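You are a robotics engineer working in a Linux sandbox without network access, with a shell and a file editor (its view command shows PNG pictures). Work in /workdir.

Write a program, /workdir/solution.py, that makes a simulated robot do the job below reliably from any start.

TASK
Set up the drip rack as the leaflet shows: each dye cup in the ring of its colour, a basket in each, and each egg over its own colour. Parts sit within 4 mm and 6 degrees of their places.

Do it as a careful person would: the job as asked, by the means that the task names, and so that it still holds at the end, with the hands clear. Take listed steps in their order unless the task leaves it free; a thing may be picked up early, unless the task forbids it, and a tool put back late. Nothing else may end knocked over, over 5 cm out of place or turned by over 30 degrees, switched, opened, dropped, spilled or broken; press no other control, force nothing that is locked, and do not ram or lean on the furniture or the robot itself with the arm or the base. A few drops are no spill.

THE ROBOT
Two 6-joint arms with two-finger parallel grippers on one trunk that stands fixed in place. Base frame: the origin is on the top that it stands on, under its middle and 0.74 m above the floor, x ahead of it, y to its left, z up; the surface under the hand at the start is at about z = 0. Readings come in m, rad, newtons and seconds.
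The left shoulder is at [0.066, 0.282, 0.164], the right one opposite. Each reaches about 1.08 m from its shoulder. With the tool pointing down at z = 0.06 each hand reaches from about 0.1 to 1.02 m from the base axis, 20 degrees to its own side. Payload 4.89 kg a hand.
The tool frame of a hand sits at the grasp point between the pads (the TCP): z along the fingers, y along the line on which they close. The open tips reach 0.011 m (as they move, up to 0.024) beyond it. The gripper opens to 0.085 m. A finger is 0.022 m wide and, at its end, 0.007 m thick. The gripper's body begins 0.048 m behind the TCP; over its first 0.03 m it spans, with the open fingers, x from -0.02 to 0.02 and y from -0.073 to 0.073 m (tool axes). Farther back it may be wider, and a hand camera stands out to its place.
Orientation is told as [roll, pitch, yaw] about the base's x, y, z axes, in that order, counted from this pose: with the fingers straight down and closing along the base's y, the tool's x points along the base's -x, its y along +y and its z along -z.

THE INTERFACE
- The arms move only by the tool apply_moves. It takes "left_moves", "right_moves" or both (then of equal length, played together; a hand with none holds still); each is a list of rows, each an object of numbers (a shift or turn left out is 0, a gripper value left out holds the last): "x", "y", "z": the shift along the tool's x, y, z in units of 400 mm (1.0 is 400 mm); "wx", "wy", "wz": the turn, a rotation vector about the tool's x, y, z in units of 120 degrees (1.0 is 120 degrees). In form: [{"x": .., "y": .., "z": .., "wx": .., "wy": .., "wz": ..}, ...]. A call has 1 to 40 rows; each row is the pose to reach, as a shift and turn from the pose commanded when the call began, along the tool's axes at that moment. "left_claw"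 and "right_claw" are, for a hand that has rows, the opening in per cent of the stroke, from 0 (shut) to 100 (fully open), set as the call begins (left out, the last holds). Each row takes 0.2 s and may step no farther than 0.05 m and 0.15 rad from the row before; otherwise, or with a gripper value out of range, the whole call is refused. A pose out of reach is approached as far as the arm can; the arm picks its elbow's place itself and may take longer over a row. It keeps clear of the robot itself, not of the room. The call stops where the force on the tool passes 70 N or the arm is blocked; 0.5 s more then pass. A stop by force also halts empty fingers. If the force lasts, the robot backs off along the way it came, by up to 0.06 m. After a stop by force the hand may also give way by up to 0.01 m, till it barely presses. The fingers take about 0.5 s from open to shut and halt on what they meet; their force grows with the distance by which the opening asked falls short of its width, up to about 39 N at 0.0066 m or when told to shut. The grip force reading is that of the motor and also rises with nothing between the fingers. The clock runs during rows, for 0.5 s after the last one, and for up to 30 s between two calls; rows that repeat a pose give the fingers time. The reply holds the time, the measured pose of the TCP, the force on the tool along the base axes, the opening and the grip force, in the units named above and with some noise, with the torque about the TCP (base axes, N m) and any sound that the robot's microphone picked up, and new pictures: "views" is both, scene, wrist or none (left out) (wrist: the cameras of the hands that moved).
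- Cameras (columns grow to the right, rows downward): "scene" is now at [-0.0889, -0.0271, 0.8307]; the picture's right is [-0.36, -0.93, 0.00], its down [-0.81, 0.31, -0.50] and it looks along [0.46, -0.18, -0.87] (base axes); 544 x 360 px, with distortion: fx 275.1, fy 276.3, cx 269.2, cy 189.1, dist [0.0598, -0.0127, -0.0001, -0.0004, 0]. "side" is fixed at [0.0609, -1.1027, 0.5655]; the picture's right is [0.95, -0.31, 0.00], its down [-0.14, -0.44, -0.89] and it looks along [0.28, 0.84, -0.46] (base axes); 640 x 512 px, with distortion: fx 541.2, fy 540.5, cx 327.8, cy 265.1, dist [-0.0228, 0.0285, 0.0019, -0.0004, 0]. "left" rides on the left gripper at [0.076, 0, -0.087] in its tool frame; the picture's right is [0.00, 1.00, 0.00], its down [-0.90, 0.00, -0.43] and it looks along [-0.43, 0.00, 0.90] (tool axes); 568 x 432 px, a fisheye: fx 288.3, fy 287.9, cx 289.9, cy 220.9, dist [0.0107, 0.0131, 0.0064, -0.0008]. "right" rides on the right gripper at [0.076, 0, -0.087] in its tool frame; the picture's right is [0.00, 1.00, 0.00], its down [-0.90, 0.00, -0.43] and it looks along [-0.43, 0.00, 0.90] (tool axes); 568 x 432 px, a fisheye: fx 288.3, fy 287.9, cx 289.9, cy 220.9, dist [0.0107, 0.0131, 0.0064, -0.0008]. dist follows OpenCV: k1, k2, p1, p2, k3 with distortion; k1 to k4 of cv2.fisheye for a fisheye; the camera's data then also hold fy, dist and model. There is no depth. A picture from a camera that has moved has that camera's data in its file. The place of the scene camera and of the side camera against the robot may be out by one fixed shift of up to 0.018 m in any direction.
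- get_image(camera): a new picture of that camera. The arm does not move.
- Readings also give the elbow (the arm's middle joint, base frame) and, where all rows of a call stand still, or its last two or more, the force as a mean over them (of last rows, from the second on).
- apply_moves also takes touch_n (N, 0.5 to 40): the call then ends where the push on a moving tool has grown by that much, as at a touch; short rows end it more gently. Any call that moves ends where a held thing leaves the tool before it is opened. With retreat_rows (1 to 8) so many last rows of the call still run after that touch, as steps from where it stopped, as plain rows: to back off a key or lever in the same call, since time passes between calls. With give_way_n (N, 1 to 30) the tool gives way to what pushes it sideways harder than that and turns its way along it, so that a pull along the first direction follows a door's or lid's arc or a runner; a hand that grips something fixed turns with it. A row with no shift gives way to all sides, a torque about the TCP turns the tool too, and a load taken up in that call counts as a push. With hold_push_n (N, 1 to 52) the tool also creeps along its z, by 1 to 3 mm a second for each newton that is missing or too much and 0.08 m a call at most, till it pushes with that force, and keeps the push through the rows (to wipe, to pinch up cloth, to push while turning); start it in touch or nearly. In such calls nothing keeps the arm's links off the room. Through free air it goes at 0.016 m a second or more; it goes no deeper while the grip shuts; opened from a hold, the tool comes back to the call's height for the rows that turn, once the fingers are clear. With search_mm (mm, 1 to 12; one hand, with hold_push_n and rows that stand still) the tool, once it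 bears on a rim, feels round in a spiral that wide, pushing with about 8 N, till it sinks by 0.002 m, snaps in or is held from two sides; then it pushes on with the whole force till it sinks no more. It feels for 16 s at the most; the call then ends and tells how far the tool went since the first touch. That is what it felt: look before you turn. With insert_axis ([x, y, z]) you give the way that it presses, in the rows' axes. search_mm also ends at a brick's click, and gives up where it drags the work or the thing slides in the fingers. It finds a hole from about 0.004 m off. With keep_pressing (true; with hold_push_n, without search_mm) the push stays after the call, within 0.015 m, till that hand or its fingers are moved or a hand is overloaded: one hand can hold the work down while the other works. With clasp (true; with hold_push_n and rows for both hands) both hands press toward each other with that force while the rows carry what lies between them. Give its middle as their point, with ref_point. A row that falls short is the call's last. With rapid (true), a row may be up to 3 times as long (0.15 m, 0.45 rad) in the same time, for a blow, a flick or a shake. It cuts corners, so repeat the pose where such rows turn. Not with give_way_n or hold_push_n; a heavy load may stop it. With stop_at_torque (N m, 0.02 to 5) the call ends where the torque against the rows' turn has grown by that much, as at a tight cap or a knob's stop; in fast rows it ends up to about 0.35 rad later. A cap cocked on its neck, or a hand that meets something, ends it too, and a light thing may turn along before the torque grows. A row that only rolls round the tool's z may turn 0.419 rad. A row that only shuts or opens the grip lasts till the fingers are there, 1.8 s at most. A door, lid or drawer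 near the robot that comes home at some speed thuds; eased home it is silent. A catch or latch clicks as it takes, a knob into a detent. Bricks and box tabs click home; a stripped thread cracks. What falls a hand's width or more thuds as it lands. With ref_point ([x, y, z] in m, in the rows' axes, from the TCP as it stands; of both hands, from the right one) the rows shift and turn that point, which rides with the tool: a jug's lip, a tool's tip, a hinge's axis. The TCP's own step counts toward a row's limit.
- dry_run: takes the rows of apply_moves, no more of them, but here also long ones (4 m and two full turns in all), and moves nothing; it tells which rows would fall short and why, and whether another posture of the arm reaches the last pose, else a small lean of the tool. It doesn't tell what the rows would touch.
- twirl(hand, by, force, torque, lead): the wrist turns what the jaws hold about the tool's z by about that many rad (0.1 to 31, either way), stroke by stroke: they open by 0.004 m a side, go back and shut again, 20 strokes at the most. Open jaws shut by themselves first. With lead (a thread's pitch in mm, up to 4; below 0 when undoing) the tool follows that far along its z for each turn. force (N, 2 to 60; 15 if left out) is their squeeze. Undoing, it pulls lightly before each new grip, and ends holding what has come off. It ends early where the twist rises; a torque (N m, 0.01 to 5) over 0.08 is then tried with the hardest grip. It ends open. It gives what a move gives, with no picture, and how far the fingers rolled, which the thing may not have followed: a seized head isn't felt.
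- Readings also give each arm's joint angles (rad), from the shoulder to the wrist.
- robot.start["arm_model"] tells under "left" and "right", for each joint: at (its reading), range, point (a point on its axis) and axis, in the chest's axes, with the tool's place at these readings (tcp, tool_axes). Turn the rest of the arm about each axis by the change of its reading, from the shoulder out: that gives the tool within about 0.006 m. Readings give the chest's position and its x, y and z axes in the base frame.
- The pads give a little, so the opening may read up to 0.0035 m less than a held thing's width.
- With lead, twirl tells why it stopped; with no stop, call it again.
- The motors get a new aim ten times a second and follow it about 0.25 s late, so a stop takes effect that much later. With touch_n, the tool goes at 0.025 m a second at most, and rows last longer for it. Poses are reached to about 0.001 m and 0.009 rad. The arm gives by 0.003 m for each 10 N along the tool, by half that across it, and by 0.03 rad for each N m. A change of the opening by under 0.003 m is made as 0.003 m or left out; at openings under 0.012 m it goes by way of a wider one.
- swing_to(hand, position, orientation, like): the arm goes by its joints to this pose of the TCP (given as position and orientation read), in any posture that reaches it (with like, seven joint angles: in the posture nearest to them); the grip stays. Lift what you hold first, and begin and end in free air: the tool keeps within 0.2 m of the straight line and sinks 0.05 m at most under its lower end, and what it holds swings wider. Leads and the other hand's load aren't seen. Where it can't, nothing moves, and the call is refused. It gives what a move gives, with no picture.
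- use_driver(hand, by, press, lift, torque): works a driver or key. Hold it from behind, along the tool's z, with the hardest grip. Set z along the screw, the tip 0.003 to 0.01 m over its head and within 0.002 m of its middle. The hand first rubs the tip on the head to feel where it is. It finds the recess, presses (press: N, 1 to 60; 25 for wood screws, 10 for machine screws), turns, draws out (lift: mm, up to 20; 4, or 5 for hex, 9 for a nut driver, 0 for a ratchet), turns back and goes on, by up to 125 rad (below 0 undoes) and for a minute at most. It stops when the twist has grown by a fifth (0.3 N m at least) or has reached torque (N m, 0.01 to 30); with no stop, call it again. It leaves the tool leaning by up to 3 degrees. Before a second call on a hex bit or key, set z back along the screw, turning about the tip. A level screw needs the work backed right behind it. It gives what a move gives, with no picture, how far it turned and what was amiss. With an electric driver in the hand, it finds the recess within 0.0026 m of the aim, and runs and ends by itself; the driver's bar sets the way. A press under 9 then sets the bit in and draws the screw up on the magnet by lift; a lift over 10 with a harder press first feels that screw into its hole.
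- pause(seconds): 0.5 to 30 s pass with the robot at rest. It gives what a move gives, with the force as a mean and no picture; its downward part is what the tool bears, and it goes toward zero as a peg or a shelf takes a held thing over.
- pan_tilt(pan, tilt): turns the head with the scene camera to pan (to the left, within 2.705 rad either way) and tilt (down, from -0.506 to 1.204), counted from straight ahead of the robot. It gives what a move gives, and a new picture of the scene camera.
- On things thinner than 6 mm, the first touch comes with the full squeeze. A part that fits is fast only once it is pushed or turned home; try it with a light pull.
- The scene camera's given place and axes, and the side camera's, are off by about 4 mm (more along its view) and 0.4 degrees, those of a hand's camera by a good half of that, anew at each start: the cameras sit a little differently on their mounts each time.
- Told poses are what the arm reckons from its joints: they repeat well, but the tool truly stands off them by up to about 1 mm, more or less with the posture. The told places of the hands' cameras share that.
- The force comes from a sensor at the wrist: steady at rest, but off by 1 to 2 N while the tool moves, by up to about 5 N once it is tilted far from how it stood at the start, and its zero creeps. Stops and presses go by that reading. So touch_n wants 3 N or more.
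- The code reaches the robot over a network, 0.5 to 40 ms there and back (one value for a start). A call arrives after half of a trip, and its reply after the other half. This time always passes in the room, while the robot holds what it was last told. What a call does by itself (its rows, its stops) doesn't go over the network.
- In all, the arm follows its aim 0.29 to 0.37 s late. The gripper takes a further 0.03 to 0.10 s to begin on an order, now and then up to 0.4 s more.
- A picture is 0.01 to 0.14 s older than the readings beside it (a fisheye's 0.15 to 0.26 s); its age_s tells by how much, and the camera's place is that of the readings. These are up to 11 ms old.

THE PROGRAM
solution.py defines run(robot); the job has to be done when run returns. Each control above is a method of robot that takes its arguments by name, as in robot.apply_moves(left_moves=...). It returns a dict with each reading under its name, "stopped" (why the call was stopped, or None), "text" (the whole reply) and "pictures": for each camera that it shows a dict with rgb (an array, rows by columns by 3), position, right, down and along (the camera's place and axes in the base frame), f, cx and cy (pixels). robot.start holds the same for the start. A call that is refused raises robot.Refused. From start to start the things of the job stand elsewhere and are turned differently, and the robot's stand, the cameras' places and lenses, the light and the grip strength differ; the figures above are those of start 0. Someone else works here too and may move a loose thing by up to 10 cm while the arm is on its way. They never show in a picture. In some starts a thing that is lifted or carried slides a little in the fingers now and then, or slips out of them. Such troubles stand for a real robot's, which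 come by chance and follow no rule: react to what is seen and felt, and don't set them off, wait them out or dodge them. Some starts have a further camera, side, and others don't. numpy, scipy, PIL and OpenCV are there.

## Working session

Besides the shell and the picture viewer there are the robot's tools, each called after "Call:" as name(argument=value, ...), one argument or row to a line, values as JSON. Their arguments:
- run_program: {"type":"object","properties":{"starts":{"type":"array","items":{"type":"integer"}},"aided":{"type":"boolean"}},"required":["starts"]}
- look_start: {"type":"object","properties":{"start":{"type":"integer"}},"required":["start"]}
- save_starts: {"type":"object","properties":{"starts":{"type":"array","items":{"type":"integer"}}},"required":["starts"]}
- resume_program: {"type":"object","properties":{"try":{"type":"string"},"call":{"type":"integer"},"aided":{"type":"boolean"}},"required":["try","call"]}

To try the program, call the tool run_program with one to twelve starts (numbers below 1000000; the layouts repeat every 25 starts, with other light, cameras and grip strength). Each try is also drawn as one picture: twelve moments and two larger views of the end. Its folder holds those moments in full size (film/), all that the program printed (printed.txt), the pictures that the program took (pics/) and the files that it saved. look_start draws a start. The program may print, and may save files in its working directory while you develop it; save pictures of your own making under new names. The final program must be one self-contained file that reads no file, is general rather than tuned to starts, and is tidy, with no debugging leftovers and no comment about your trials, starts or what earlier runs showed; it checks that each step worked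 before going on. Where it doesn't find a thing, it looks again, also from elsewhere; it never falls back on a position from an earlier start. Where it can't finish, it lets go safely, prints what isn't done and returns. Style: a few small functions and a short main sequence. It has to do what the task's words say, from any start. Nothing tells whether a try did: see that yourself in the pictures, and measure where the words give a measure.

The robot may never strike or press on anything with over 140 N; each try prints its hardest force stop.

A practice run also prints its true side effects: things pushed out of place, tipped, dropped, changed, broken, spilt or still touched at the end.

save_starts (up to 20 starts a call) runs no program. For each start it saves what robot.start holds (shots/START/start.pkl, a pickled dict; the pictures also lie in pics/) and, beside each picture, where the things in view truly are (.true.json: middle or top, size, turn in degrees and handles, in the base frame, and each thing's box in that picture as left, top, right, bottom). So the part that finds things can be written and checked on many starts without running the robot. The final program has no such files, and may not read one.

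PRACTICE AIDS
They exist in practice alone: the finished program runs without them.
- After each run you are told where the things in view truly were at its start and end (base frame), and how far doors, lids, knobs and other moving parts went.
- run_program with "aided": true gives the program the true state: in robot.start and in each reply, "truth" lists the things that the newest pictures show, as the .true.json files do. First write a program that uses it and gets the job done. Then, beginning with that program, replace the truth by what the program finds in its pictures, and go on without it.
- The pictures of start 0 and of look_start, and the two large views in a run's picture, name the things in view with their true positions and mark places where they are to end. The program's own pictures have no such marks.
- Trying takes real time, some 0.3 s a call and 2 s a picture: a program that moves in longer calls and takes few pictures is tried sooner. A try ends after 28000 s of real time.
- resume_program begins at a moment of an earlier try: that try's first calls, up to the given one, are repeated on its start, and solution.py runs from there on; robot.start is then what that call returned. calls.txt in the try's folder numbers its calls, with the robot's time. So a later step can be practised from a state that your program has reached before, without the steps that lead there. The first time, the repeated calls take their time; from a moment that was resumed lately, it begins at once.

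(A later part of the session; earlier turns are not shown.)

```bash
cd /workdir && cat src/30_vision.py src/40_plan.py
```

```text
# ---------------------------------------------------------------- seeing

FLAT = np.array([0.02, 0.02, 1e-5, 1e-4, 1e-4, 0.5])    # slack of a fit: shifts and turns, base axes
FREE = np.array([0.005, 0.005, 0.005, 0.1, 0.1, 0.1])
LEVEL = np.array([0.003, 0.003, 0.002, 1e-4, 1e-4, 1e-4])
ROCK = np.array([1e-5, 1e-5, 0.002, 0.3, 0.3, 1e-3])
MOUNT = np.array([0.002, 0.002, 0.002, 0.005, 0.005, 0.005])
CELL = 0.003
TABLE = np.array([-0.1, -1.3, 0]), (300, 600)       # the corner of the table's map, and its cells along x and y


class Camera:
    """What is learnt about the hand's camera: how it sits on its mount, and how it shows the table's wood."""

    def __init__(self):
        self.mount, self.wood = np.eye(4), (0.15, -0.65)

    def shades(self, rgb):
        """How much each pixel has of each colour, and where it may show the bare table."""
        red, green, blue = np.moveaxis(np.log(rgb + 4), -1, 0)
        u, v = red - green, blue - green
        wood = (abs(u - 0.2) < 0.15) & (abs(v + 0.7) < 0.4)
        if wood.mean() > 0.3:
            self.wood = np.median(u[wood]), np.median(v[wood])
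        u, v = u - self.wood[0], v - self.wood[1]
        margins = {'red': np.minimum(u - 0.25, u + 0.5 * v - 0.1), 'yellow': np.minimum(-v - 0.3, 0.4 - abs(u)),
                   'green': np.minimum(-u - 0.45, -v - 0.3 * u), 'blue': np.minimum(-u - 0.35, v + 0.3 * u - 0.1)}
        maps = {name: np.clip(margin / 0.25 + 0.8, 0, 3) for name, margin in margins.items()}
        plain = cv2.morphologyEx(green, cv2.MORPH_GRADIENT, np.ones((3, 3))) < 0.2
        wood = plain & (cv2.blur(u - 0.3 * v, (3, 3)) > -0.055) & (u < 0.25) & (v > -0.45)
        usual = cv2.resize(ndimage.median_filter(green[::8, ::8], 15), green.shape[::-1])
        for name, mask in (('wood', wood), ('bare', wood & (green < usual + 0.22))):
            maps[name] = cv2.dilate(cv2.erode(np.float32(mask), np.ones((11, 11))), np.ones((9, 9)))
        return dict(maps, white=2 * np.minimum(red, blue + 0.3), bright=3 * np.max([red, green, blue], 0))


class View:
    """A picture from the hand's camera."""

    def __init__(self, camera, picture, tool, opening):
        self.lens, self.mount, self.told = picture, camera.mount, np.eye(4)
        self.told[:3] = np.transpose([picture[key] for key in ('right', 'down', 'along', 'position')])
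        rgb = cv2.GaussianBlur(picture['rgb'].astype(np.float32), (0, 0), 0.7)
        clear = cv2.erode(np.float32(cv2.blur(rgb.max(-1), (3, 3)) > 4), np.ones((7, 7)), borderValue=0)
        balls = gripper(opening)[:-2]
        for centre, radius in zip(self.local(carry(tool, balls[:, :3])), balls[:, 3]):
            size = picture['f'] * radius / norm(centre) + 3
            cv2.circle(clear, self.pixels(centre).astype(int).tolist(), int(size), 0, -1)
        self.maps = {name: np.int16(100 * image) for name, image in dict(camera.shades(rgb), rgb=rgb, clear=clear).items()}

    def local(self, points):
        return carry(np.linalg.inv(self.told @ self.mount), points)

    def faces(self, part):
        centre = self.local(part.place[None])[0]
        return centre[2] > 0.5 * norm(centre)

    def heights(self, points):
        """The heights over the table of points of the camera's frame."""
        return carry(self.told @ self.mount, points)[:, 2]

    def pixels(self, points):
        """Where points of the camera's frame show in the picture."""
        off = norm(points[..., :2])[..., None] + 1e-9
        angle = np.arctan2(off, points[..., 2:])
        bent = angle * np.polyval(np.r_[self.lens['dist'][::-1], 1], angle * angle)
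        return points[..., :2] * bent / off * [self.lens['f'], self.lens['fy']] + [self.lens['cx'], self.lens['cy']]

    def read(self, name, pixels):
        count, image = pixels.size // 2, self.maps[name]
        rows = np.resize(pixels.astype(np.float32), (count // 256 + 1, 256, 2))
        values = cv2.remap(image, rows, None, cv2.INTER_LINEAR).reshape(-1, *image.shape[2:])
        return values[:count].reshape(pixels.shape[:-1] + image.shape[2:]) * np.float32(0.01)

    def table(self, height):
        """Where the cells of a level plane over the table show."""
        corner, size = TABLE
        coarse = corner + CELL * grid(*(np.arange(2, count, 5) for count in size), [height / CELL])
        return cv2.resize(np.float32(self.pixels(self.local(coarse))).reshape(size[0] // 5, -1, 2), size[::-1])

    def outline(self, points, count=48):
        """Evenly spaced points on the silhouette of a convex piece, and its outward normals in the picture."""
        pixels = self.pixels(points)
        flat = points[:, :2] / points[:, 2:]
        hull = cv2.convexHull(flat.astype(np.float32), returnPoints=False)[:, 0]
        hull = np.r_[hull, hull[0]]
        along = np.r_[0, np.cumsum(norm(np.diff(pixels[hull], axis=0)))]
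        marks = np.linspace(0, along[-1], count, endpoint=False)
        rim = np.stack([np.interp(marks, along, values) for values in points[hull].T], -1)
        ahead = self.pixels(np.roll(rim, -1, 0)) - self.pixels(np.roll(rim, 1, 0))
        return rim, unit(ahead[:, ::-1] * [1, -1])

    def relief(self, piece, floor):
        """The share of a convex piece's silhouette, above some height, along which an edge of any colour runs."""
        points, normals = self.outline(self.local(piece))
        pixels = self.pixels(points) + np.array([-1.2, 0, 1.2])[:, None, None] * normals
        across, along = (norm(np.log((self.read('rgb', pixels + step) + 4) / (self.read('rgb', pixels - step) + 4)))
                         for step in (0.8 * normals, 0.8 * normals[:, ::-1] * [1, -1]))
        shown = (self.read('clear', pixels[1]) > 0.9) & (self.heights(points) > floor)
        return np.clip((across - along).max(0) / 0.12, 0, 1)[shown].sum() / max(shown.sum(), 15)

    def edges(self, colour, points, normals, reach):
        """For each outline point: pixels along its normal to the edge of the colour, and how sure that is."""
        start = self.pixels(points)
        steps = np.linspace(-1, 1, 21) * (reach * self.lens['f'] / norm(points) + 1)[:, None]

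        def at(name, offsets):
            return self.read(name, start[:, None] + offsets[..., None] * normals[:, None])

        def slope(offsets):
            return norm(at('rgb', offsets + 0.8) - at('rgb', offsets - 0.8))

        change = np.clip(at(colour, steps - 2) - at(colour, steps + 2), 0, 1)
        best = np.argmax(change * np.sqrt(slope(steps)), 1)[:, None]
        near = np.take_along_axis(steps, best, 1) + np.linspace(-1.5, 1.5, 13)
        peak = slope(near)
        peak = np.maximum(peak - 0.6 * peak.max(1, keepdims=True), 0) + 1e-9
        return dot(near, peak) / peak.sum(1), np.take_along_axis(change, best, 1)[:, 0]


def traces(part, views, reach):
    """Per view and outline: the view, the points in its frame, their normals, edge offsets and certainties."""
    for view in views:
        if view.faces(part):
            eye = np.linalg.inv(part.pose) @ view.told[:, 3]
            for piece, side, *colour in part.kind.outlines:
                if side < 0 and unit(eye[:3] - piece.mean(0))[2] < 0.2:
                    continue
                points, normals = view.outline(view.local(carry(part.pose, piece)))
                shown = view.read('clear', view.pixels(points)) > 0.9
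                shown &= view.heights(points) > (part.kind.sunk if part.ring else -1)
                if shown.sum() > 12:
                    points, normals = points[shown], side * normals[shown]
                    yield view, points, normals, *view.edges(*colour or [part.colour], points, normals, reach)


def slopes(view, points, normals, centre):
    """How far outline points move along their normals as a part, or else the camera, shifts and turns."""
    pull = np.stack([dot(view.pixels(points + 1e-5 * axis) - view.pixels(points), normals) / 1e-5 for axis in (X, Y, Z)], -1)
    to_base = (view.told @ view.mount)[:3, :3].T
    return np.c_[pull @ to_base, np.cross(points - view.local(centre[None]), pull) @ to_base, -pull, np.cross(pull, points)]


def fit(part, views, slack, reaches=(0.008, 0.004, 0.002, 0.001)):
    """The part, moved so that its outlines lie on the edges in the pictures.

    With twelve values of slack, the last six let the camera move on its mount as well.
    """
    change, moved = np.zeros(len(slack)), replace(part)
    pivot = part.place + part.kind.pivot * part.pose[:3, 2]
    for reach in reaches:
        found = list(traces(moved, views, reach))
        if not found:
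            break
        rates = np.concatenate([slopes(*trace[:3], pivot + change[:3]) for trace in found])[:, :len(slack)]
        rates[:, 3:6] -= part.kind.round * np.outer(rates[:, 3:6] @ moved.pose[:3, 2], moved.pose[:3, 2])
        offsets, sure = np.concatenate([trace[3:] for trace in found], 1)
        step = np.zeros(len(slack))
        for width in np.array([4, 2, 1, 1]) * (0.4 + 200 * reach):
            weighted = rates.T * sure / (1 + ((offsets - rates @ step) / width) ** 2) ** 2
            step = np.linalg.solve(weighted @ rates + np.diag(slack ** -2), weighted @ offsets - change / slack ** 2)
        change += step
        moved.pose = frame(pivot + change[:3], change[3:6]) @ frame(-pivot) @ part.pose
        if len(slack) > 6:
            views[0].mount[:] = frame(change[6:9], change[9:])
    agree = {}
    for view, _, _, offsets, sure in traces(moved, views, 0.001):
        agree.setdefault(view, []).extend(sure / (1 + offsets ** 2))
    best = max(min(len(views), 3), round(0.6 * len(agree)))
    moved.match = sum(sorted(sum(values) / max(len(values), 30) for values in agree.values())[-best:]) / best
    return moved


def spots(kind, colour, views, count):
    """The places that look most like a kind of thing in the pictures, laid flat on the table."""
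    height, inner, outer, past = kind.mark
    radius = CELL * np.hypot(*np.mgrid[-20:21, -20:21])
    on, off = (radius >= inner) & (radius <= outer), (abs(radius - past - 0.004) < 0.004) | (radius < inner - 0.012)
    total, shown = 0, 1
    for view in views:
        pixels = view.table(height)
        shade = view.read(colour, pixels).clip(max=2 if colour in COLOURS else None)
        whole = cv2.erode(view.read('clear', pixels), np.uint8(radius < past)) > 0.9
        total, shown = total + whole * cv2.filter2D(shade, -1, on / on.sum() - off / off.sum()), shown + whole
    likeness = total / shown
    rows, columns = np.nonzero((likeness == cv2.dilate(likeness, np.ones((15, 15)))) & (likeness > 0.1))
    best = np.argsort(-likeness[rows, columns])[:count]
    return TABLE[0] + CELL * np.c_[rows, columns, 0 * rows][best]


def turned(basket, views, trust=0.0):
    """A basket, spun so that its spokes lie on white in the pictures, and its tab on edges with a bright top.

    `trust` is a head start for the spoke at which the tab is believed to be.
    """
    if basket.kind is not BASKET:
        return basket
    views = [view for view in views if view.faces(basket)]

    def whiteness(view, marks, poses):
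        pixels = view.pixels(view.local(carry(poses, marks)))
        flange = np.median(view.read('white', view.pixels(view.local(carry(basket.pose, lathe(0.032, 0))))))
        return np.where(view.read('clear', pixels) > 0.9, view.read('white', pixels) - flange, 0).mean(-1)

    def tab(view, pose):
        edges = view.relief(carry(pose, TAB), pose[2, 3] + 0.003)
        return edges + 0.3 * np.clip(whiteness(view, TAB_TOP, pose) + 0.7, -1.5, 0)

    poses = basket.pose @ about(Z, np.arange(-30, 30))
    spokes = sum((whiteness(view, SPOKES, poses) for view in views), np.zeros(60))
    poses = poses[np.argmax(spokes)] @ spun(np.eye(4), 6)
    tabs = [sum(tab(view, pose) + trust * (index == 0) for view in views) for index, pose in enumerate(poses)]
    return replace(basket, pose=poses[np.argmax(tabs)])


def recognise(kind, colour, spot, views):
    """The best fit of a kind of thing at rest near a spot."""
    parts = [fit(Part(kind, colour, frame(spot) @ rest), views, FLAT) for rest in kind.rests]
    return max(parts, key=lambda part: part.match)


def find(kind, colour, views, known, count=1):
    """Up to so many things of a kind that the pictures show apart from the known ones."""
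    found = []
    for spot in spots(kind, colour, views, count + 5):
        if sum(part.match > 0.6 for part in found) < count:
            part = recognise(kind, colour, spot, views)
            if part.match > 0.45 and all(norm(part.place - other.place) > 0.035 for other in known + found):
                found.append(part)
    return [turned(part, views) for part in sorted(found, key=lambda part: -part.match)[:count]]


def settled(part, holder, views):
    """How a part sits in the rack. An egg can only rock in its basket, so each picture is lined up on that."""
    if part.kind is EGG:
        holder.pose = fit(holder, views, LEVEL).pose
        for view in views:
            view.told = frame(holder.place - fit(holder, [view], LEVEL * [1, 1, 0.2, 1, 1, 1], (0.002, 0.001)).place) @ view.told
        part = replace(part, pose=frame(holder.place + (EGG.seat - BASKET.seat) * Z))
    fits = [fit(part, views, {CUP: LEVEL, BASKET: FREE, EGG: ROCK}[part.kind])]
    if fits[0].match < 0.55:
        for side, lean in grid(range(0, 360, 60), (20, 50, 90)):
            askew = raised(part.pose, 0.005) @ about(Z, side) @ about(Y, lean) @ about(Z, -side)
            fits.append(fit(replace(part, pose=askew), views, FREE))
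    return turned(max(fits, key=lambda fit: fit.match + 0.1 * (fit is fits[0])), views, 0.1)


def find_rack(views):
    """The rack, its frame on the table with x toward the back, and the place of each ring in that frame."""
    rings = [max((recognise(RING, colour, spot, views) for spot in spots(RING, colour, views, 3)),
                 key=lambda ring: ring.match) for colour in COLOURS]
    places = np.array([ring.place for ring in rings]) - RING_HEIGHT * Z
    middle = places.mean(0)
    row = np.linalg.svd(places - middle)[2][0]
    row *= np.sign(row[1])
    slots = {colour: (round(dot(place - middle, row) / RING_PITCH - 0.5) + 0.5) * RING_PITCH * Y
             for colour, place in zip(COLOURS, places)}
    outlines = [(points + slots[colour] + RING_HEIGHT * Z, side, colour) for colour in COLOURS for points, side in RING.outlines]
    kind = Kind('rack', outlines, box((-0.048, -0.19, 0.002), (0.048, 0.19, RING_HEIGHT), 0.008), (), [], round=False)
    return fit(Part(kind, '', frame(middle, -np.arcsin(row[0]) * Z)), views, FLAT), slots


def unknown(view, parts):
    """Where a picture shows something other than the gripper and the known parts."""
    mask = view.maps['clear'].copy()
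    for part in parts:
        points = view.local(carry(part.pose, part.kind.skin))
        points = points[points[:, 2] > 0.3 * norm(points)]
        if len(points):
            hull = cv2.convexHull(view.pixels(points).astype(np.int32))
            cv2.polylines(cv2.fillConvexPoly(mask, hull, 0), [hull], True, 0, 9)
    return mask


class Room:
    """The space left by the wall and by whatever else stands on the table: where the table shows through.

    Pictures from above can't tell how tall a thing is: what stands by the wall is taken for a leaflet that leans
    back from its foot, the rest as `LOW` at most.
    """
    VOXEL, LOW, TALLEST = 0.006, 0.15, 0.275
    CORNER, SIZE = np.array([-0.03, -1.25, 0.003]), (140, 300, 70)

    def __init__(self, views, parts, base):
        for view in views:
            view.maps['unknown'] = unknown(view, parts)
        cells = self.CORNER + self.VOXEL * grid(*map(np.arange, self.SIZE[:2]), [0])
        bare, strange = self.votes(views, 'bare', cells)
        table = (bare > np.maximum(strange, 1)).reshape(self.SIZE[:2]).sum(1) > 5
        covered = (strange > 3 * bare) & (norm(cells[:, :2] - base[:2]) > 0.12)
        covered = ndimage.binary_opening(covered.reshape(self.SIZE[:2]), np.ones((4, 4))).ravel()
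        tops = 2 * covered
        for layer in range(2, int(self.TALLEST / self.VOXEL)):
            wood, strange = self.votes(views, 'wood', cells[covered] + layer * self.VOXEL * Z)
            covered[covered] = strange >= 3 * wood
            tops += covered
        tops = tops.reshape(self.SIZE[:2])
        to_wall = self.VOXEL * (np.nonzero(table)[0].max() + 1 - np.arange(self.SIZE[0]))[:, None]
        from_foot = ndimage.maximum_filter1d(((tops > 0) & (to_wall < 0.245)).cumsum(0), 9)
        tops = np.minimum(tops, np.where(to_wall < 0.245, 1.9 * from_foot, self.LOW / self.VOXEL))
        tops = np.where(to_wall > 0, tops, 2 * self.SIZE[2])
        self.space = np.full(self.SIZE, np.inf, np.float32)
        for layer in range(self.SIZE[2]):
            beside = ndimage.distance_transform_edt(tops <= layer)[..., None]
            self.space[..., layer:] = np.minimum(self.space[..., layer:], np.hypot(beside, np.arange(self.SIZE[2] - layer)))
            self.space[..., layer] -= np.minimum(ndimage.distance_transform_edt(tops > layer), tops - layer).clip(0)

    @staticmethod
    def votes(views, name, points):
        """How many pictures show the table at each point, and how many something strange."""
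        table = strange = 0
        for view in views:
            pixels = view.pixels(view.local(points))
            counts, wood = view.read('unknown', pixels) > 0.9, view.read(name, pixels) > 0.5
            table, strange = table + (counts & wood), strange + (counts & ~wood)
        return table, strange

    def clearance(self, points):
        """Distance of points to the nearest such thing; below zero inside it."""
        index = np.moveaxis(points - self.CORNER, -1, 0) / self.VOXEL
        return self.VOXEL * (ndimage.map_coordinates(self.space, index, order=1, mode='nearest') - 0.5)


# ---------------------------------------------------------------- planning

LIFT = 0.15     # how far the hand stays above a grip on its way
POLE = (np.array([-0.06, 0, 0]), np.array([-0.1, 0, 0.85]), 0.04)      # carries the robot's head


@dataclass(eq=False)
class Grip:
    pose: np.ndarray    # of the tool, in the part's frame
    width: float        # of the part between the pads
    opening: float      # before and after
    cost: float
    group: tuple        # grips of one group differ only by a spin about the part's axis
    final: bool         # exact enough to put the part in the rack

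    @cached_property
    def balls(self):
        return np.r_[gripper(self.opening), gripper(self.width)[:6], gripper(self.width)[:6] * [1, -1, 1, 1]]


def grips(kind, point, depth, width, opening, spins, cost=0.0, corner=0.0, axes=np.eye(4), final=True):
    """Grips at all leans on a point of a part, so deep between the pads, that clear the part itself."""
    found, skin, balls = [], cKDTree(kind.skin), gripper(opening)
    for lean in range(-180, 180, 15):
        contact = frame((corner * np.sign(lean), 0, depth - fingertip(width)))
        for spin in spins:
            pose = frame(point) @ about(Z, spin) @ axes @ about(Y, lean) @ DOWN @ contact
            if (skin.query(carry(pose, balls[:, :3]))[0] > balls[:, 3] + 0.002).all():
                found.append(Grip(pose, width, opening, cost, (width, lean, spin * (kind is BASKET)), final))
    return found


SPINS = range(0, 360, 15)
GRIPS = {CUP: grips(CUP, 0.0345 * Z, 0.017, 0.0675, STROKE, SPINS),
         BASKET: grips(BASKET, -0.001 * Z, 0.009, 0.074, STROKE, SPINS),
         EGG: grips(EGG, 0 * Z, 0.006, 0.0425, 0.064, SPINS, corner=0.005)
         + grips(EGG, 0 * Z, 0.002, 0.042, 0.054, SPINS, 3)
         + grips(EGG, 0 * Z, 0.012, 0.055, 0.072, [0], 4, axes=about(X, 90), final=False)}


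def to_link(points, start, end, radius):
    start, axis = start[..., None, :], (end - start)[..., None, :]
    return norm(points - start - np.clip(dot(points - start, axis) / dot(axis, axis), 0, 1)[..., None] * axis) - radius


def beads(links):
    """Centres and radii of balls along links."""
    centres = [start + share * (end - start) for start, end, _ in links for share in np.linspace(0, 1, 6)]
    return np.stack(centres, -2), np.repeat([link[2] for link in links], 6)


def short_of(margin, clearance, scale):
    return (np.maximum(margin - clearance, 0) / scale) ** 2


class Planner:
    """Weighs poses and ways of one arm against the robot itself, the known things and the rest of the room."""

    def __init__(self, arm, parked, clearance, things, failed):
        self.arm, self.clearance, self.failed = arm, clearance, failed
        tool, links = parked.forward(PARKED)
        self.fixed = [POLE, *links, (links[-1][1], tool[:3, 3], 0.08)]
        self.things = cKDTree(np.concatenate([[-Z], *(carry(thing.pose, thing.kind.skin) for thing in things)]))

    def hazard(self, tools, balls):
        """The cost of each tool pose; infinite where the arm can't be there or would touch something."""
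        q = self.arm.inverse(tools)
        able, cost = ~np.isnan(q[:, 0]), np.full(len(tools), np.inf)
        if not able.any():
            return cost
        balls = np.broadcast_to(balls, (len(tools),) + balls.shape[-2:])[able]
        hand, sizes, links = carry(tools[able], balls[..., :3]), balls[..., 3], self.arm.forward(q[able])[1]
        (wrist, wrist_sizes), (upper, upper_sizes), (lower, lower_sizes) = beads(links[5:]), beads(links[1:5]), beads(links[4:])
        own = np.min([(to_link(hand, *link) - sizes).min(1) for link in links[:3] + links[4:5] + self.fixed]
                     + [(to_link(wrist, *link) - wrist_sizes).min(1) for link in links[:3] + self.fixed]
                     + [(to_link(upper, *link) - upper_sizes).min(1) for link in self.fixed], 0)
        near = (np.minimum(self.things.query(hand, distance_upper_bound=0.06)[0], hand[..., 2]) - sizes).min(1)
        free = np.c_[self.clearance(hand) - sizes, self.clearance(lower) - lower_sizes - 0.015].min(1)
        costs = short_of(0.05, own, 0.015) + short_of(0.008, near, 0.004) + short_of(0.015, free, 0.007)
        costs += short_of(0.25, self.arm.leeway(q[able]), 0.1)
        cost[able] = np.where((own < 0.028) | (near < 0.001), np.inf, costs)
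        return cost

    def effort(self, tools, balls):
        """The cost of coming straight down to each tool pose, and of leaving it."""
        balls = np.broadcast_to(balls, (len(tools),) + balls.shape[-2:])
        lean, askew = tilt(tools, -1), np.degrees(np.arcsin(np.clip(tools[:, 2, 1], -1, 1)))
        worst = np.where((lean < 70) & (abs(askew) < 25), 0, np.inf)
        for height in (0, LIFT, 0.012, 0.025, 0.04, 0.06, 0.09, 0.12):
            left = worst < np.inf
            worst[left] = np.maximum(worst[left], self.hazard(raised(tools[left], height), balls[left]))
        for pose in self.failed:
            close = (norm(tools[:, :2, 3] - pose[:2, 3]) < 0.015) & (norm(tools[:, :3, 2] - pose[:3, 2]) < 0.2)
            worst += close * np.where(turn_between(tools, pose) < 20, 6, 2)
        return worst + (lean / 40) ** 2 + (askew / 8) ** 2

    def efforts(self, kind, pose):
        return self.effort(pose @ np.array([grip.pose for grip in GRIPS[kind]]), np.array([grip.balls for grip in GRIPS[kind]]))

    def route(self, goal, balls):
        """Cost and poses of the safest way to a tool pose, with the arm drawn up more or less at both ends."""
        ends, ways = np.array([self.arm.joints, self.arm.inverse(goal)]), []
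        drawn_up = np.c_[ends[:, 0], np.tile(READY[1:5], (2, 1)), ends[:, 5]]
        for shares in grid([0, 0.3, 0.6, 1], [0, 0.3, 0.6, 1]):
            stops = np.r_[ends[:1], ends + shares[:, None] * (drawn_up - ends), ends[1:]]
            joints = np.linspace(stops[:-1], stops[1:], 200, axis=1).reshape(-1, 6)
            way = self.arm.forward(joints)[0]
            hazards = np.where(norm(joints[::8] - ends[0]) > 0.1, self.hazard(way[::8], balls), 0)
            ways.append((hazards.max() + hazards.mean() + 3 * norm(np.diff(way[:, :3, 3], axis=0)).sum(), way))
        return min(ways, key=lambda way: way[0])


def best_grip(kind, first, second, final):
    """Cost and grip for taking a part where its grips cost `first` and leaving it where they cost `second`."""
    least = {}
    for grip, cost in zip(GRIPS[kind], second):
        least[grip.group] = min(cost, least.get(grip.group, np.inf))
    costs = [cost + least[grip.group] + grip.cost if grip.final or not final else np.inf for grip, cost in zip(GRIPS[kind], first)]
    return min(costs), GRIPS[kind][np.argmin(costs)]
```

```bash
cd /workdir && cat src/50_job.py exp2.py ev.sh
```

```text
# ---------------------------------------------------------------- the job

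NEAR = 0.05         # height of the last look before a grip or a release
SQUEEZE = 0.0035    # by how much the opening asked falls short of a part's width
DETOUR = 4          # cost of setting a part down on the way
HANDOVER = 2        # further cost if the left arm brings it there
ORDER = (CUP, BASKET, EGG)
STRICTNESS = (0.6, 0.7, 0.8, 0.8, 0.9, 0.9, 1, 1, np.inf)       # share of the tolerance let pass after so many corrections
SWEEP = np.r_[frame(grid([0.46], np.linspace(0.2, -0.85, 7), [0.33]), -np.pi / 2 * Z),
              frame(grid([0.33], np.linspace(-0.95, 0.1, 7), [0.33]), np.pi / 2 * Z)] @ DOWN
OVER_RACK = frame([(0, 0, 0.2), (-0.03, -0.06, 0.2), (-0.03, 0.06, 0.2), (0, 0, 0.2)]) @ about(Z, np.array([90, 0, 0, -90])) @ DOWN


class Mishap(Exception):
    """A step didn't work out."""


def check(fine, trouble):
    if not fine:
        raise Mishap(trouble)


def error(part, goal):
    """How far a part is off a goal, as a share of what the task allows."""
    angle = turn_between(goal, part.pose) if part.kind is BASKET else tilt(part.pose)
    return max(norm(part.place - goal[:3, 3]) / 0.004, angle / 6)


def stance(part):
    """The frame in which grips are laid on a part. An egg that leans a little in its basket is taken from above."""
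    return frame(part.place) if part.kind is EGG and part.ring and tilt(part.pose) < 30 else part.pose


class Job:
    """The work, and what is known of the table. The left arm only fetches what the right one can't get at."""

    def __init__(self, robot):
        self.right, self.left = Arm(robot, 'right'), Arm(robot, 'left')
        self.arm = self.right   # the one at work; the other is parked
        self.rack, self.slots, self.parts = None, {}, []
        self.clearance = lambda points: np.minimum(points[..., 2] - Room.TALLEST, 0.66 - points[..., 0])
        self.load = None        # the part in the hand, with its pose in the tool frame
        self.grip = self.origin = None      # how it is held, and where the tool took it
        self.failed, self.corrections, self.surveys = [], Counter(), 0

    def note(self, *what):
        pass

    # ---- what is where

    def seated(self, kind, ring):
        return next((part for part in self.parts if (part.kind, part.ring) == (kind, ring)), None)

    def holder(self, kind, ring):
        return self.rack if kind is CUP else self.seated(ORDER[ORDER.index(kind) - 1], ring)

    def seat(self, kind, ring):
        return self.rack.pose @ frame(self.slots[ring] + kind.seat * Z)

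    def goal(self, kind, ring):
        """The seat of a part; an egg follows the axis of its basket, and a basket that of its cup half way."""
        seat = self.seat(kind, ring)
        seat[:2, 3] += {CUP: 0, BASKET: 0.5, EGG: 1}[kind] * (self.holder(kind, ring).place - seat[:3, 3])[:2]
        return seat

    def sits(self, kind, ring):
        """Whether a part is well within the tolerance. A basket that bears an egg is left alone."""
        part = self.seated(kind, ring)
        return part and (error(part, self.goal(kind, ring)) < STRICTNESS[self.corrections[kind, ring]]
                         or kind is BASKET and self.seated(EGG, ring))

    def todo(self):
        """The kind of part whose turn it is, with each ring in which it doesn't sit yet."""
        stages = ([(kind, ring) for ring in COLOURS if not self.sits(kind, ring)] for kind in ORDER)
        return next((stage for stage in stages if stage), [])

    # ---- moving

    def other(self, arm):
        return self.left if arm is self.right else self.right

    def planner(self, arm, but=None):
        things = [part for part in [self.rack, *self.parts] if part not in (None, but)]
        return Planner(arm, self.other(arm), self.clearance, things, self.failed)

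    def use(self, arm):
        """Park the other arm, and bring this one into the family of postures that it works in."""
        if not self.other(arm).at(PARKED):
            self.other(arm).fold(PARKED)
        self.arm = arm
        if arm.at(PARKED) or not arm.at(arm.inverse(arm.pose)):
            arm.fold(READY)

    def expect(self, fine, tool, trouble='something is in the way'):
        """Check a step; a tool pose at which it failed is shunned from then on."""
        if not fine:
            self.failed.append(tool)
            raise Mishap(trouble)

    def move(self, goal, **options):
        self.expect(self.arm.straight(goal, **options), goal)

    def travel(self, goal):
        balls = gripper(self.arm.gap)
        if self.load:
            balls = np.r_[balls, np.insert(carry(self.load.pose, self.load.kind.skin[::23]), 3, 0.01, 1)]
        check(not np.isnan(self.arm.inverse(goal)).any(), 'out of reach')
        cost, way = self.planner(self.arm).route(goal, balls)
        self.expect(cost < np.inf and self.arm.follow(way, step=0.04), goal)

    def lower(self, goal, allowance):
        """Come down to a pose; the tool may touch something no farther from it than allowed."""
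        self.move(raised(goal, 0.04))
        self.arm.straight(goal, step=0.005, touch_n=5)
        self.expect(norm(self.arm.pose[:3, 3] - goal[:3, 3]) < allowance, goal)

    # ---- looking

    def look(self):
        self.arm.call([{}, {}], views='wrist')
        return View(self.arm.camera, self.arm.reply['pictures'][self.arm.name], self.arm.pose, self.arm.gap)

    def views(self, poses):
        """Pictures from those of some tool poses that the arm can get to."""
        views = []
        for pose in poses:
            with suppress(Mishap):
                self.travel(pose)
                views.append(self.look())
        check(views, 'there is nowhere to look from')
        return views

    def place_rack(self, views):
        """Find the rack, and learn from its rings how the camera sits on the hand."""
        rack, slots = find_rack(views)
        check(rack.match > 0.15 and len({slot[1] for slot in slots.values()}) == 4, 'the rack is not in sight')
        views += self.views(rack.pose @ OVER_RACK)
        rack = fit(rack, views, np.r_[FLAT, MOUNT] if not self.rack else FLAT)
        for part in self.parts:
            part.pose = rack.pose @ np.linalg.inv(self.rack.pose) @ part.pose
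        self.rack, self.slots = rack, slots

    def survey(self):
        """Find all that isn't in the rack yet, each time from other places."""
        self.surveys += 1
        views = self.views(frame(0.06 * (self.surveys % 3 - 1) * Y) @ SWEEP)
        self.parts = [part for part in self.parts if part.ring]
        if not self.rack or fit(self.rack, views, FLAT, (0.002, 0.001)).match < 0.15:
            self.place_rack(views)
        for kind, colour, count in [(kind, colour, 1) for kind in (CUP, EGG) for colour in COLOURS] + [(BASKET, 'white', 4)]:
            count -= sum((part.kind, part.colour) == (kind, colour) for part in self.parts)
            self.parts += find(kind, colour, views, self.parts, count) if count else []
        self.clearance = Room(views, [self.rack, *self.parts], self.arm.base).clearance
        for kind, ring in self.todo():
            if not self.seated(kind, ring) and sum(part.kind is kind for part in self.parts) < 4:
                self.measure(kind, ring)

    def locate(self, part, view, least=0.3):
        """Make sure that a thing is still in its place; the calibrated camera places a loose part more exactly."""
        seen = fit(part, [view], FLAT if self.arm is self.right else FREE, (0.004, 0.002, 0.001))
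        self.note('locate', seen)
        if seen.match < least or norm(seen.place - part.place) > 0.01:
            self.parts = [other for other in self.parts if other is not part]
            raise Mishap(f'the {part.colour} {part.kind.name} has gone')
        if part is not self.rack and not part.ring:
            seen = turned(seen, [view], 0.25)
            check(turn_between(seen.pose, part.pose) < 20, f'the {part.colour} {part.kind.name} has been turned')
            part.pose = seen.pose if self.arm is self.right else part.pose

    def around(self, ring):
        """Tool poses from which the camera sees a ring's stack from several sides, as low as there is room for."""
        for side in (45, 135, 225, 315):
            turns, leans = grid([side, side - 20, side + 20], [-40, -25, -10, 5, 20]).T
            tools = self.seat(EGG, ring) @ about(Z, turns) @ about(Y, leans) @ DOWN @ frame(-0.075 * Z)
            costs = self.planner(self.arm).effort(tools, gripper(STROKE))
            if costs.min() < 4:
                yield tools[np.argmin(np.where(costs < 4, costs + leans / 8, np.inf))]

    def measure(self, kind, ring):
        """See whether a part is in a ring's stack, and how it sits there."""
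        part = Part(kind, 'white' if kind is BASKET else ring, self.goal(kind, ring), ring=ring)
        self.parts.append(part)
        try:
            seen = settled(part, self.holder(kind, ring), self.views(self.around(ring)))
        finally:
            self.parts.remove(part)
        self.note('seen', seen)
        if seen.match > 0.35:
            self.parts.append(seen)

    def confirm(self):
        """See from above the rack, with the hand well clear of it, that all eggs are still there."""
        for view, rings in zip(self.views(raised(self.rack.pose @ OVER_RACK[1:3], 0.04)), (COLOURS[2:], COLOURS[:2])):
            for ring in rings:
                self.locate(self.seated(EGG, ring), view)

    # ---- handling

    def holding(self):
        return self.load is not None and self.arm.gap > self.grip.width - SQUEEZE + 0.001

    def take(self, part, grip):
        self.travel(raised(stance(part) @ grip.pose, LIFT))
        self.locate(part, self.look())
        self.move(raised(stance(part) @ grip.pose, NEAR), opening=grip.opening)
        self.locate(part, self.look())
        self.note('grip', part)
        self.lower(stance(part) @ grip.pose, 0.004)
        self.parts.remove(part)
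        self.grip, self.origin = grip, self.arm.pose
        self.load = Part(part.kind, part.colour, np.linalg.inv(self.origin) @ part.pose)
        self.load.pose[1, 3] = 0
        self.arm.call([{}] * 4, grip.width - SQUEEZE)
        self.expect(self.holding(), self.origin, 'the grip missed')

    def watch_load(self):
        """See that the part is still in the hand, and follow it if it has plainly slid or turned."""
        view = self.look()
        check(self.holding(), 'the part slipped out')
        believed = replace(self.load, pose=self.arm.pose @ self.load.pose)
        seen = fit(believed, [view], FREE)
        turn = turn_between(seen.pose, believed.pose)
        slid = seen.match > 0.62 and (norm(seen.place - believed.place) > 0.0035 or turn > 4.5)
        self.note('load', seen, believed, slid)
        if slid:
            self.load.pose = np.linalg.inv(self.arm.pose) @ seen.pose
        return view

    def aim(self, goals):
        """The best tool pose for leaving the load at one of some goals, and that goal."""
        drops = np.repeat(np.arange(0.0005, 0.016, 0.002), len(goals))
        goals = np.tile(goals, (8, 1, 1))
        tools = raised(goals @ np.linalg.inv(self.load.pose), drops)
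        costs = self.planner(self.arm).effort(tools, self.grip.balls) + (drops / 0.004) ** 2
        best = np.argmin(costs)
        check(costs[best] < np.inf, 'there is no room to put the part down')
        self.aimed = costs[best], drops[best]
        return tools[best], goals[best]

    def transfer(self, goal, holder):
        """Carry the load to just over a goal, in a holder or on the table; gives the goal in the spin chosen."""
        self.move(raised(self.arm.pose, LIFT), step=0.02)
        self.watch_load()
        tool, goal = self.aim(goal @ spun(np.eye(4), 1 if self.load.kind is BASKET else 24))
        self.travel(raised(tool, LIFT))
        view = self.watch_load()
        if holder:
            self.locate(holder, view, 0.1)
        self.move(raised(self.aim([goal])[0], NEAR), step=0.02)
        return goal

    def put(self, goal):
        self.watch_load()
        tool = self.aim([goal])[0]
        self.note('aim', *self.aimed)
        self.lower(tool, 0.025 if self.load.kind is CUP else 0.015)
        self.arm.call([{}] * 4, self.grip.opening)
        self.load = None
        self.move(raised(tool, NEAR), step=0.015)
        self.move(raised(tool, LIFT), opening=STROKE)

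    def install(self, part, ring):
        """Put the part just taken in the rack. One that is only set right keeps its spin, so that errors cancel."""
        goal = self.goal(part.kind, ring)
        if part.ring and turn_between(part.pose, goal) < 30:
            self.move(raised(self.arm.pose, NEAR), step=0.02)
        else:
            goal = self.transfer(goal, self.holder(part.kind, ring))
        self.put(goal)
        self.measure(part.kind, ring)
        check(self.seated(part.kind, ring), 'the part is not in the rack')

    def let_go(self):
        """Put back what is still held, and raise the open hand."""
        def rise():
            self.arm.straight(raised(self.arm.pose, np.clip(0.25 - self.arm.pose[2, 3], 0, LIFT)), step=0.02)

        self.arm.call([{}] * 2)
        if self.holding():
            rise()
            with suppress(Mishap):
                self.travel(raised(self.origin, LIFT))
            self.arm.straight(raised(self.arm.pose, self.origin[2, 3] - self.arm.pose[2, 3]), step=0.005, touch_n=5)
        if self.load:
            self.arm.call([{}] * 4, self.grip.opening)
        self.load = None
        rise()
        self.arm.call([{}] * 2, STROKE)

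    # ---- choosing

    def stops(self, kind):
        """Poses on the freest spots of the table where a part can be set down."""
        spots = grid(np.linspace(-0.9, 0.12, 36), np.linspace(0.16, 0.55, 14), [0])[:, [1, 0, 2]]
        free = np.minimum(self.clearance(spots), self.planner(self.right).things.query(spots)[0]).clip(max=0.13)
        score = free - 0.5 * (norm(spots - self.right.base) - 0.5) ** 2
        best = [band[np.argmax(score[band])] for band in np.split(np.arange(len(spots)), 3)]
        return [frame(spots[index]) @ rest for index in best if free[index] > 0.05 for rest in spun(kind.rests[0], 12)]

    def plan(self, part, ring, detours=False):
        """Cost, grip and arm of the best next move that brings a part toward a ring, and the stop on the way, if any."""
        kind, right, left = part.kind, self.planner(self.right, part), self.planner(self.left, part)
        first = right.efforts(kind, stance(part))
        last = right.efforts(kind, raised(self.goal(kind, ring), 0.007 if kind is EGG else 0.001))
        plans = [(*best_grip(kind, first, last, True), self.right, None)]
        if detours and plans[0][0] > DETOUR + 3:
            fetch = left.efforts(kind, stance(part)) + HANDOVER
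            for stop in self.stops(kind):
                between = right.efforts(kind, raised(stop, 0.001))
                rest = DETOUR + best_grip(kind, between, last, True)[0]
                plans.append((*best_grip(kind, first + rest, between, False), self.right, stop))
                if min(fetch) < min(first):
                    plans.append((*best_grip(kind, fetch + rest, left.efforts(kind, raised(stop, 0.001)), False), self.left, stop))
        return min(plans, key=lambda plan: plan[0])

    def choices(self):
        """Pairs of a part and a ring that could be next; a part that sits badly stays with its ring."""
        for kind, ring in self.todo():
            loose = [part for part in self.parts if part.kind is kind and not part.ring and part.colour in (ring, 'white')]
            for part in [self.seated(kind, ring)] if self.seated(kind, ring) else loose:
                yield part, ring

    def bring(self):
        """Make the easiest move that is due."""
        choices = list(self.choices())
        check(choices, 'a part is not in sight')
        for part, ring in sorted(choices, key=lambda choice: (not choice[0].ring, self.plan(*choice)[0])):
            cost, grip, arm, stop = self.plan(part, ring, detours=True)
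            self.corrections[part.kind, ring] += bool(part.ring)
            if cost < np.inf:
                break
        self.note('plan', part, ring, cost, grip, stop, arm)
        check(cost < np.inf, 'there is no room for a grip')
        self.use(arm)
        self.take(part, grip)
        if stop is None:
            self.install(part, ring)
        else:
            stop = self.transfer(stop, None)
            self.put(stop)
            self.parts.append(Part(part.kind, part.colour, stop))
            self.use(self.right)

    def report(self):
        for kind in ORDER:
            for ring in COLOURS:
                part = self.seated(kind, ring)
                if not part or error(part, self.seat(kind, ring)) > 1:
                    print(f'Not done: the {kind.name} of the {ring} ring is', 'off its place.' if part else 'not in the rack.')


def run(robot):
    job = Job(robot)
    for _ in range(12):
        try:
            job.use(job.right)
            job.survey()
            for _ in range(40):
                if job.todo():
                    job.bring()
            job.confirm()
            break
        except (Mishap, robot.Refused) as trouble:
            job.note('mishap', trouble)
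            job.let_go()
    job.report()
"""practice only: drop baskets and cups on the table to learn how they come to rest"""
from dev import *
import dev
def main(robot):
    dev.OUT=open('log.txt','w');spy=Spy(robot);j=DevJob(spy);spy.busy=('cup','basket','egg')
    j.use(j.right);j.survey();rng=np.random.default_rng(1)
    for kind,times in((BASKET,5),(CUP,2)):
      for part in [p for p in j.parts if p.kind is kind]:
        for k in range(times):
            try:
                pl=j.planner(j.right,part);E=pl.efforts(kind,part.pose)+rng.uniform(0,1,len(GRIPS[kind]));g=GRIPS[kind][np.argmin(E)]
                if E.min()>12: break
                tool=part.pose@g.pose;j.travel(raised(tool,.1));j.lower(tool,.005);j.arm.call([{}]*3,g.width-SQUEEZE)
                h=rng.uniform(.04,.13);j.move(raised(tool,h));j.arm.call([{}]*3,g.width+.002);j.arm.call([{}]*2,STROKE);j.move(raised(tool,.2));j.look()
                t=true_of(spy,part);log('DROP',kind.name,'h %.2f lean %d'%(h,g.group[1]),t and (t['centre'],t['tilt'],t['yaw'],'moved %.3f'%norm(t['centre']-part.place)))
                if not t or t['tilt']>3: break
                part.pose=frame((*t['centre'][:2],part.place[2]),np.radians(t['yaw']+90)*Z)
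            except Mishap as e: log('MISHAP',e);j.arm.call([{}]*2,STROKE);j.arm.straight(raised(j.arm.pose,.1));break
    j.travel(SWEEP[3]);j.look();log('END',spy.n)
# events of runs: sh ev.sh '015_start2' [pattern] [max lines]   (glob allowed)
for d in /workdir/runs/$1; do echo "== ${d##*/}"; grep -E "${2:-MISHAP|SHORT|LEANT|MOVED|SLID|NOTRAVEL|SOUND|REDO|STAGE|Trace|Error}" $d/log.txt | sed -E 's/stopped in row [0-9]+ \(right hand\): //; s/the force on the tool changed by as much as was asked; the/touch/; s/ +/ /g; s/; the commanded pose.*//' | cut -c1-${W:-150} | head -${3:-24}; done
```

```bash
cd /workdir && grep -h DROP runs/018_start*/log.txt | cut -c1-200; ls runs/018_start6 runs/018_start6/film; cat rl.py
```

```text
DROP basket h 0.11 lean 0 ([0.263, -0.534, 0.011], 157, -126.0, 'moved 0.093')
DROP basket h 0.09 lean 0 ([0.647, -0.538, 0.011], 157, 92.0, 'moved 0.090')
DROP basket h 0.08 lean -30 ([0.133, -0.576, 0.026], 0, 46.0, 'moved 0.030')
DROP basket h 0.07 lean 30 ([0.113, -0.579, 0.026], 0, 36.0, 'moved 0.021')
DROP basket h 0.07 lean 30 ([0.088, -0.588, 0.026], 0, 62.0, 'moved 0.027')
DROP basket h 0.09 lean -30 ([0.042, -0.625, 0.026], 0, 80.0, 'moved 0.059')
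DROP basket h 0.13 lean 15 ([0.125, -0.622, 0.011], 157, 111.0, 'moved 0.084')
DROP basket h 0.11 lean 30 ([0.222, -0.477, 0.032], 49, -105.0, 'moved 0.012')
DROP cup h 0.10 lean 0 ([0.297, -0.094, 0.031], 85, -57.0, 'moved 0.072')
DROP cup h 0.11 lean 0 ([0.364, 0.015, 0.031], 85, 51.0, 'moved 0.114')
DROP cup h 0.09 lean 45 ([0.185, -0.351, 0.038], 0, 19.0, 'moved 0.002')
DROP cup h 0.06 lean -45 ([0.189, -0.371, 0.038], 0, 2.0, 'moved 0.020')
DROP cup h 0.09 lean 0 ([0.545, 0.005, 0.032], 83, -20.0, 'moved 0.071')
DROP basket h 0.11 lean -15 ([0.449, -0.665, 0.011], 157, 34.0, 'moved 0.092')
DROP basket h 0.09 lean 0 ([0.399, -0.4, 0.033], 113, -173.0, 'moved 0.069')
DROP basket h 0.08 lean -30 ([0.119, -0.313, 0.011], 157, 29.0, 'moved 0.085')
DROP basket h 0.07 lean 0 ([0.597, -0.48, 0.026], 0, 176.0, 'moved 0.040')
DROP basket h 0.07 lean -15 ([0.573, -0.462, 0.026], 0, 143.0, 'moved 0.030')
DROP basket h 0.09 lean -15 ([0.56, -0.437, 0.032], 46, 129.0, 'moved 0.030')
DROP cup h 0.07 lean 0 ([0.052, 0.11, 0.031], 85, 60.0, 'moved 0.083')
DROP cup h 0.06 lean 15 ([0.301, -0.039, 0.031], 85, 62.0, 'moved 0.071')
DROP cup h 0.11 lean 0 ([0.148, -0.08, 0.038], 0, -155.0, 'moved 0.001')
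DROP cup h 0.09 lean 0 ([0.138, 0.024, 0.031], 85, -176.0, 'moved 0.105')
DROP cup h 0.13 lean 0 ([0.516, 0.057, 0.031], 85, 1.0, 'moved 0.061')
runs/018_start6:
calls.txt
film
film.png
log.txt
pics
printed.txt
solution.py

runs/018_start6/film:
00_0s.png
01_20s.png
02_40s.png
03_58s.png
04_77s.png
05_108s.png
06_122s.png
07_148s.png
08_177s.png
09_208s.png
10_244s.png
11_277s.png
from prog import *
import pickle,json,glob,os
from PIL import Image
class Run:
    def __init__(s,name):
        s.dir=glob.glob('/workdir/runs/'+name)[0];s.L=pickle.load(open(s.dir+'/log.pkl','rb'));s.P={p['n']:p for p in s.L['pics']}
        s.cam=Camera();s.cam.mount[:]=s.L['mount'];s.files=sorted([f for f in glob.glob(s.dir+'/pics/*.png') if f.endswith(('_right.png','_left.png')) and not os.path.basename(f).startswith('000_')],key=lambda f:int(os.path.basename(f).split('_')[0]))
        s.idx={p['n']:i for i,p in enumerate(s.L['pics'])};s.cache={}
        s.view(s.L['pics'][3]['n'])
    def tool(s,n):
        r=s.P[n]['reply'];h=s.P[n].get('hand','right');return frame(r[h+'_position'],Rotation.from_euler('xyz',r[h+'_orientation']).as_rotvec())@DOWN
    def view(s,n):
        if n not in s.cache:
            f=s.files[s.idx[n]];pic=json.load(open(f[:-3]+'json'));pic['rgb']=np.array(Image.open(f).convert('RGB'))
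            s.cache[n]=View(s.cam if (h:=s.P[n].get('hand','right'))=='right' else Camera(),pic,s.tool(n),s.P[n]['reply'][h+'_finger_gap'])
        return s.cache[n]
    def truth(s,n,name,near=None):
        c=[t for t in s.P[n]['truth'] if t['name']==name]
        return min(c,key=lambda t:0 if near is None else norm(np.subtract(t['centre'],near))) if c else None
    def notes(s,what=None,kind=None):
        for n,p in s.P.items():
            for w,k,col,pose,load,ring in p.get('notes',[]):
                if what in(None,w) and kind in(None,k) and k!='rack': yield n,Part({'cup':CUP,'egg':EGG,'basket':BASKET}[k],col,pose,ring=ring if isinstance(ring,str) else 'x'*(ring>0)),load
```

View /workdir/runs/018_start6/film.png

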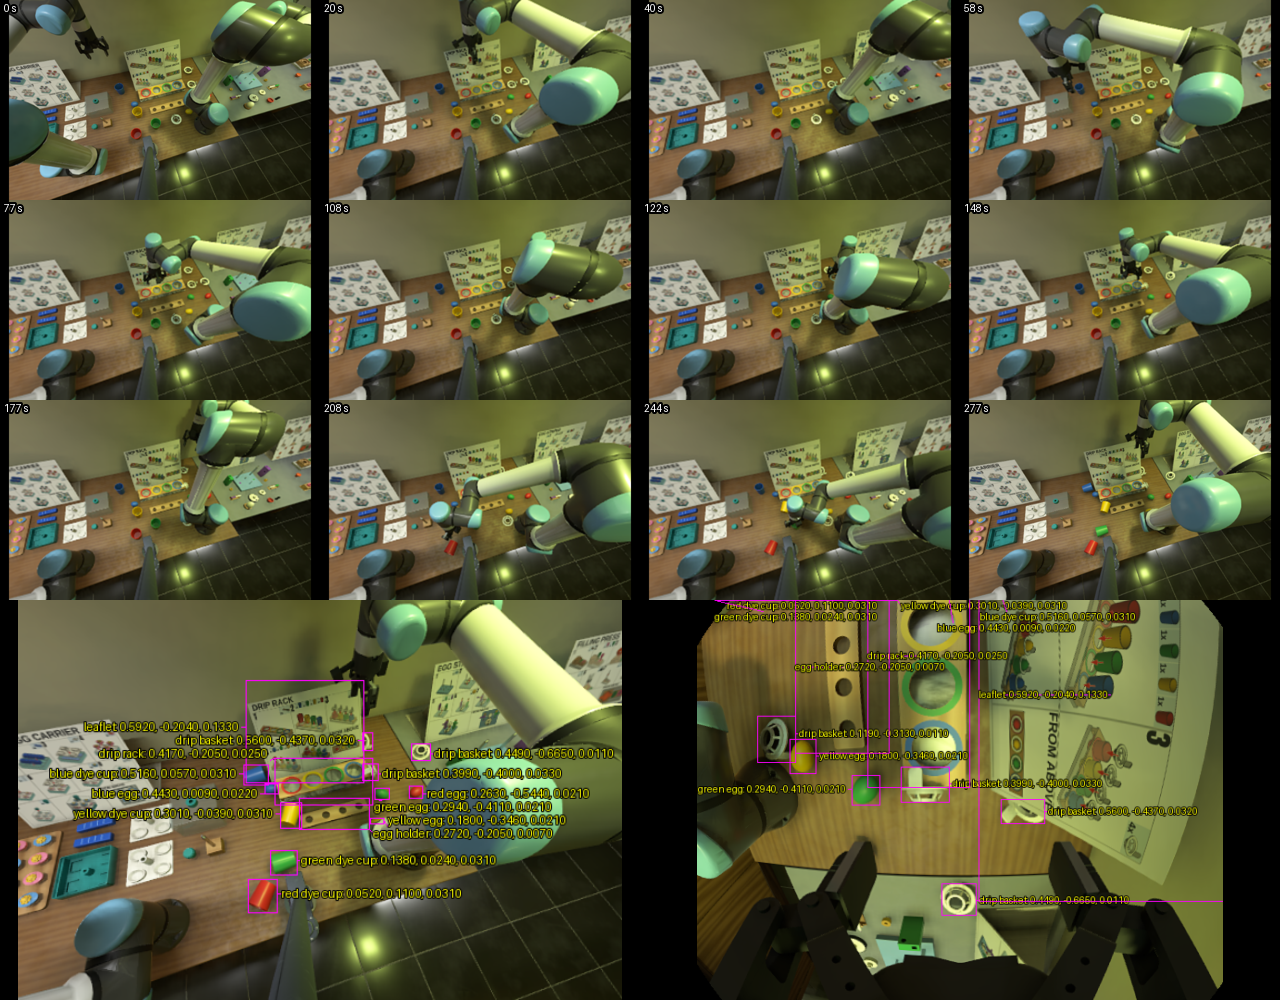

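```bash
cd /workdir && tail -3 runs/018_start6/calls.txt; tail -3 runs/018_start20/calls.txt; ls runs/018_start6/pics | tail -5; cat viz.py; cat runs/018_start6/printed.txt | tail -30 | cut -c1-300; grep -h "slipped\|SOUND" runs/01[0-7]*/log.txt | cut -c1-150
```

```text
145 271.4 s apply_moves
146 275.6 s apply_moves
147 276.7 s apply_moves
164 308.2 s apply_moves
165 311.2 s apply_moves
166 312.2 s apply_moves
164_right.png
175_right.json
175_right.png
178_right.json
178_right.png
from prog import *
def crop(v,centre,curves=(),half=0.065,size=260,gain=1.3,img=None):
    c=v.local(np.array([centre]));uv=v.pixels(c)[0];h=half/norm(c[0])*v.lens['f']
    s=size/(2*h);M=np.array([[s,0,size/2-s*uv[0]],[0,s,size/2-s*uv[1]]])
    src=np.clip(v.lens['rgb'][:,:,::-1]*float(gain),0,255).astype(np.uint8) if img is None else img
    im=cv2.warpAffine(src,M,(size,size),flags=cv2.INTER_CUBIC)
    for P in curves:
        for p in v.pixels(v.local(P))@M[:,:2].T+M[:,2]: cv2.circle(im,(int(p[0]*8),int(p[1]*8)),5,(255,0,255),-1,cv2.LINE_AA,3)
    return im
def rims(v,p):
    return [carry(v.told@v.mount,v.outline(v.local(carry(p.pose,o[0])))[0]) for o in p.kind.outlines]
def sheet(ims,n,path='/workdir/tmp/a.png'):
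    ims=list(ims);ims+=[np.zeros_like(ims[0])]*(-len(ims)%n)
    cv2.imwrite(path,np.vstack([np.hstack(ims[i:i+n]) for i in range(0,len(ims),n)]))
   #187 t384 SOUND ['heard: thud']
```

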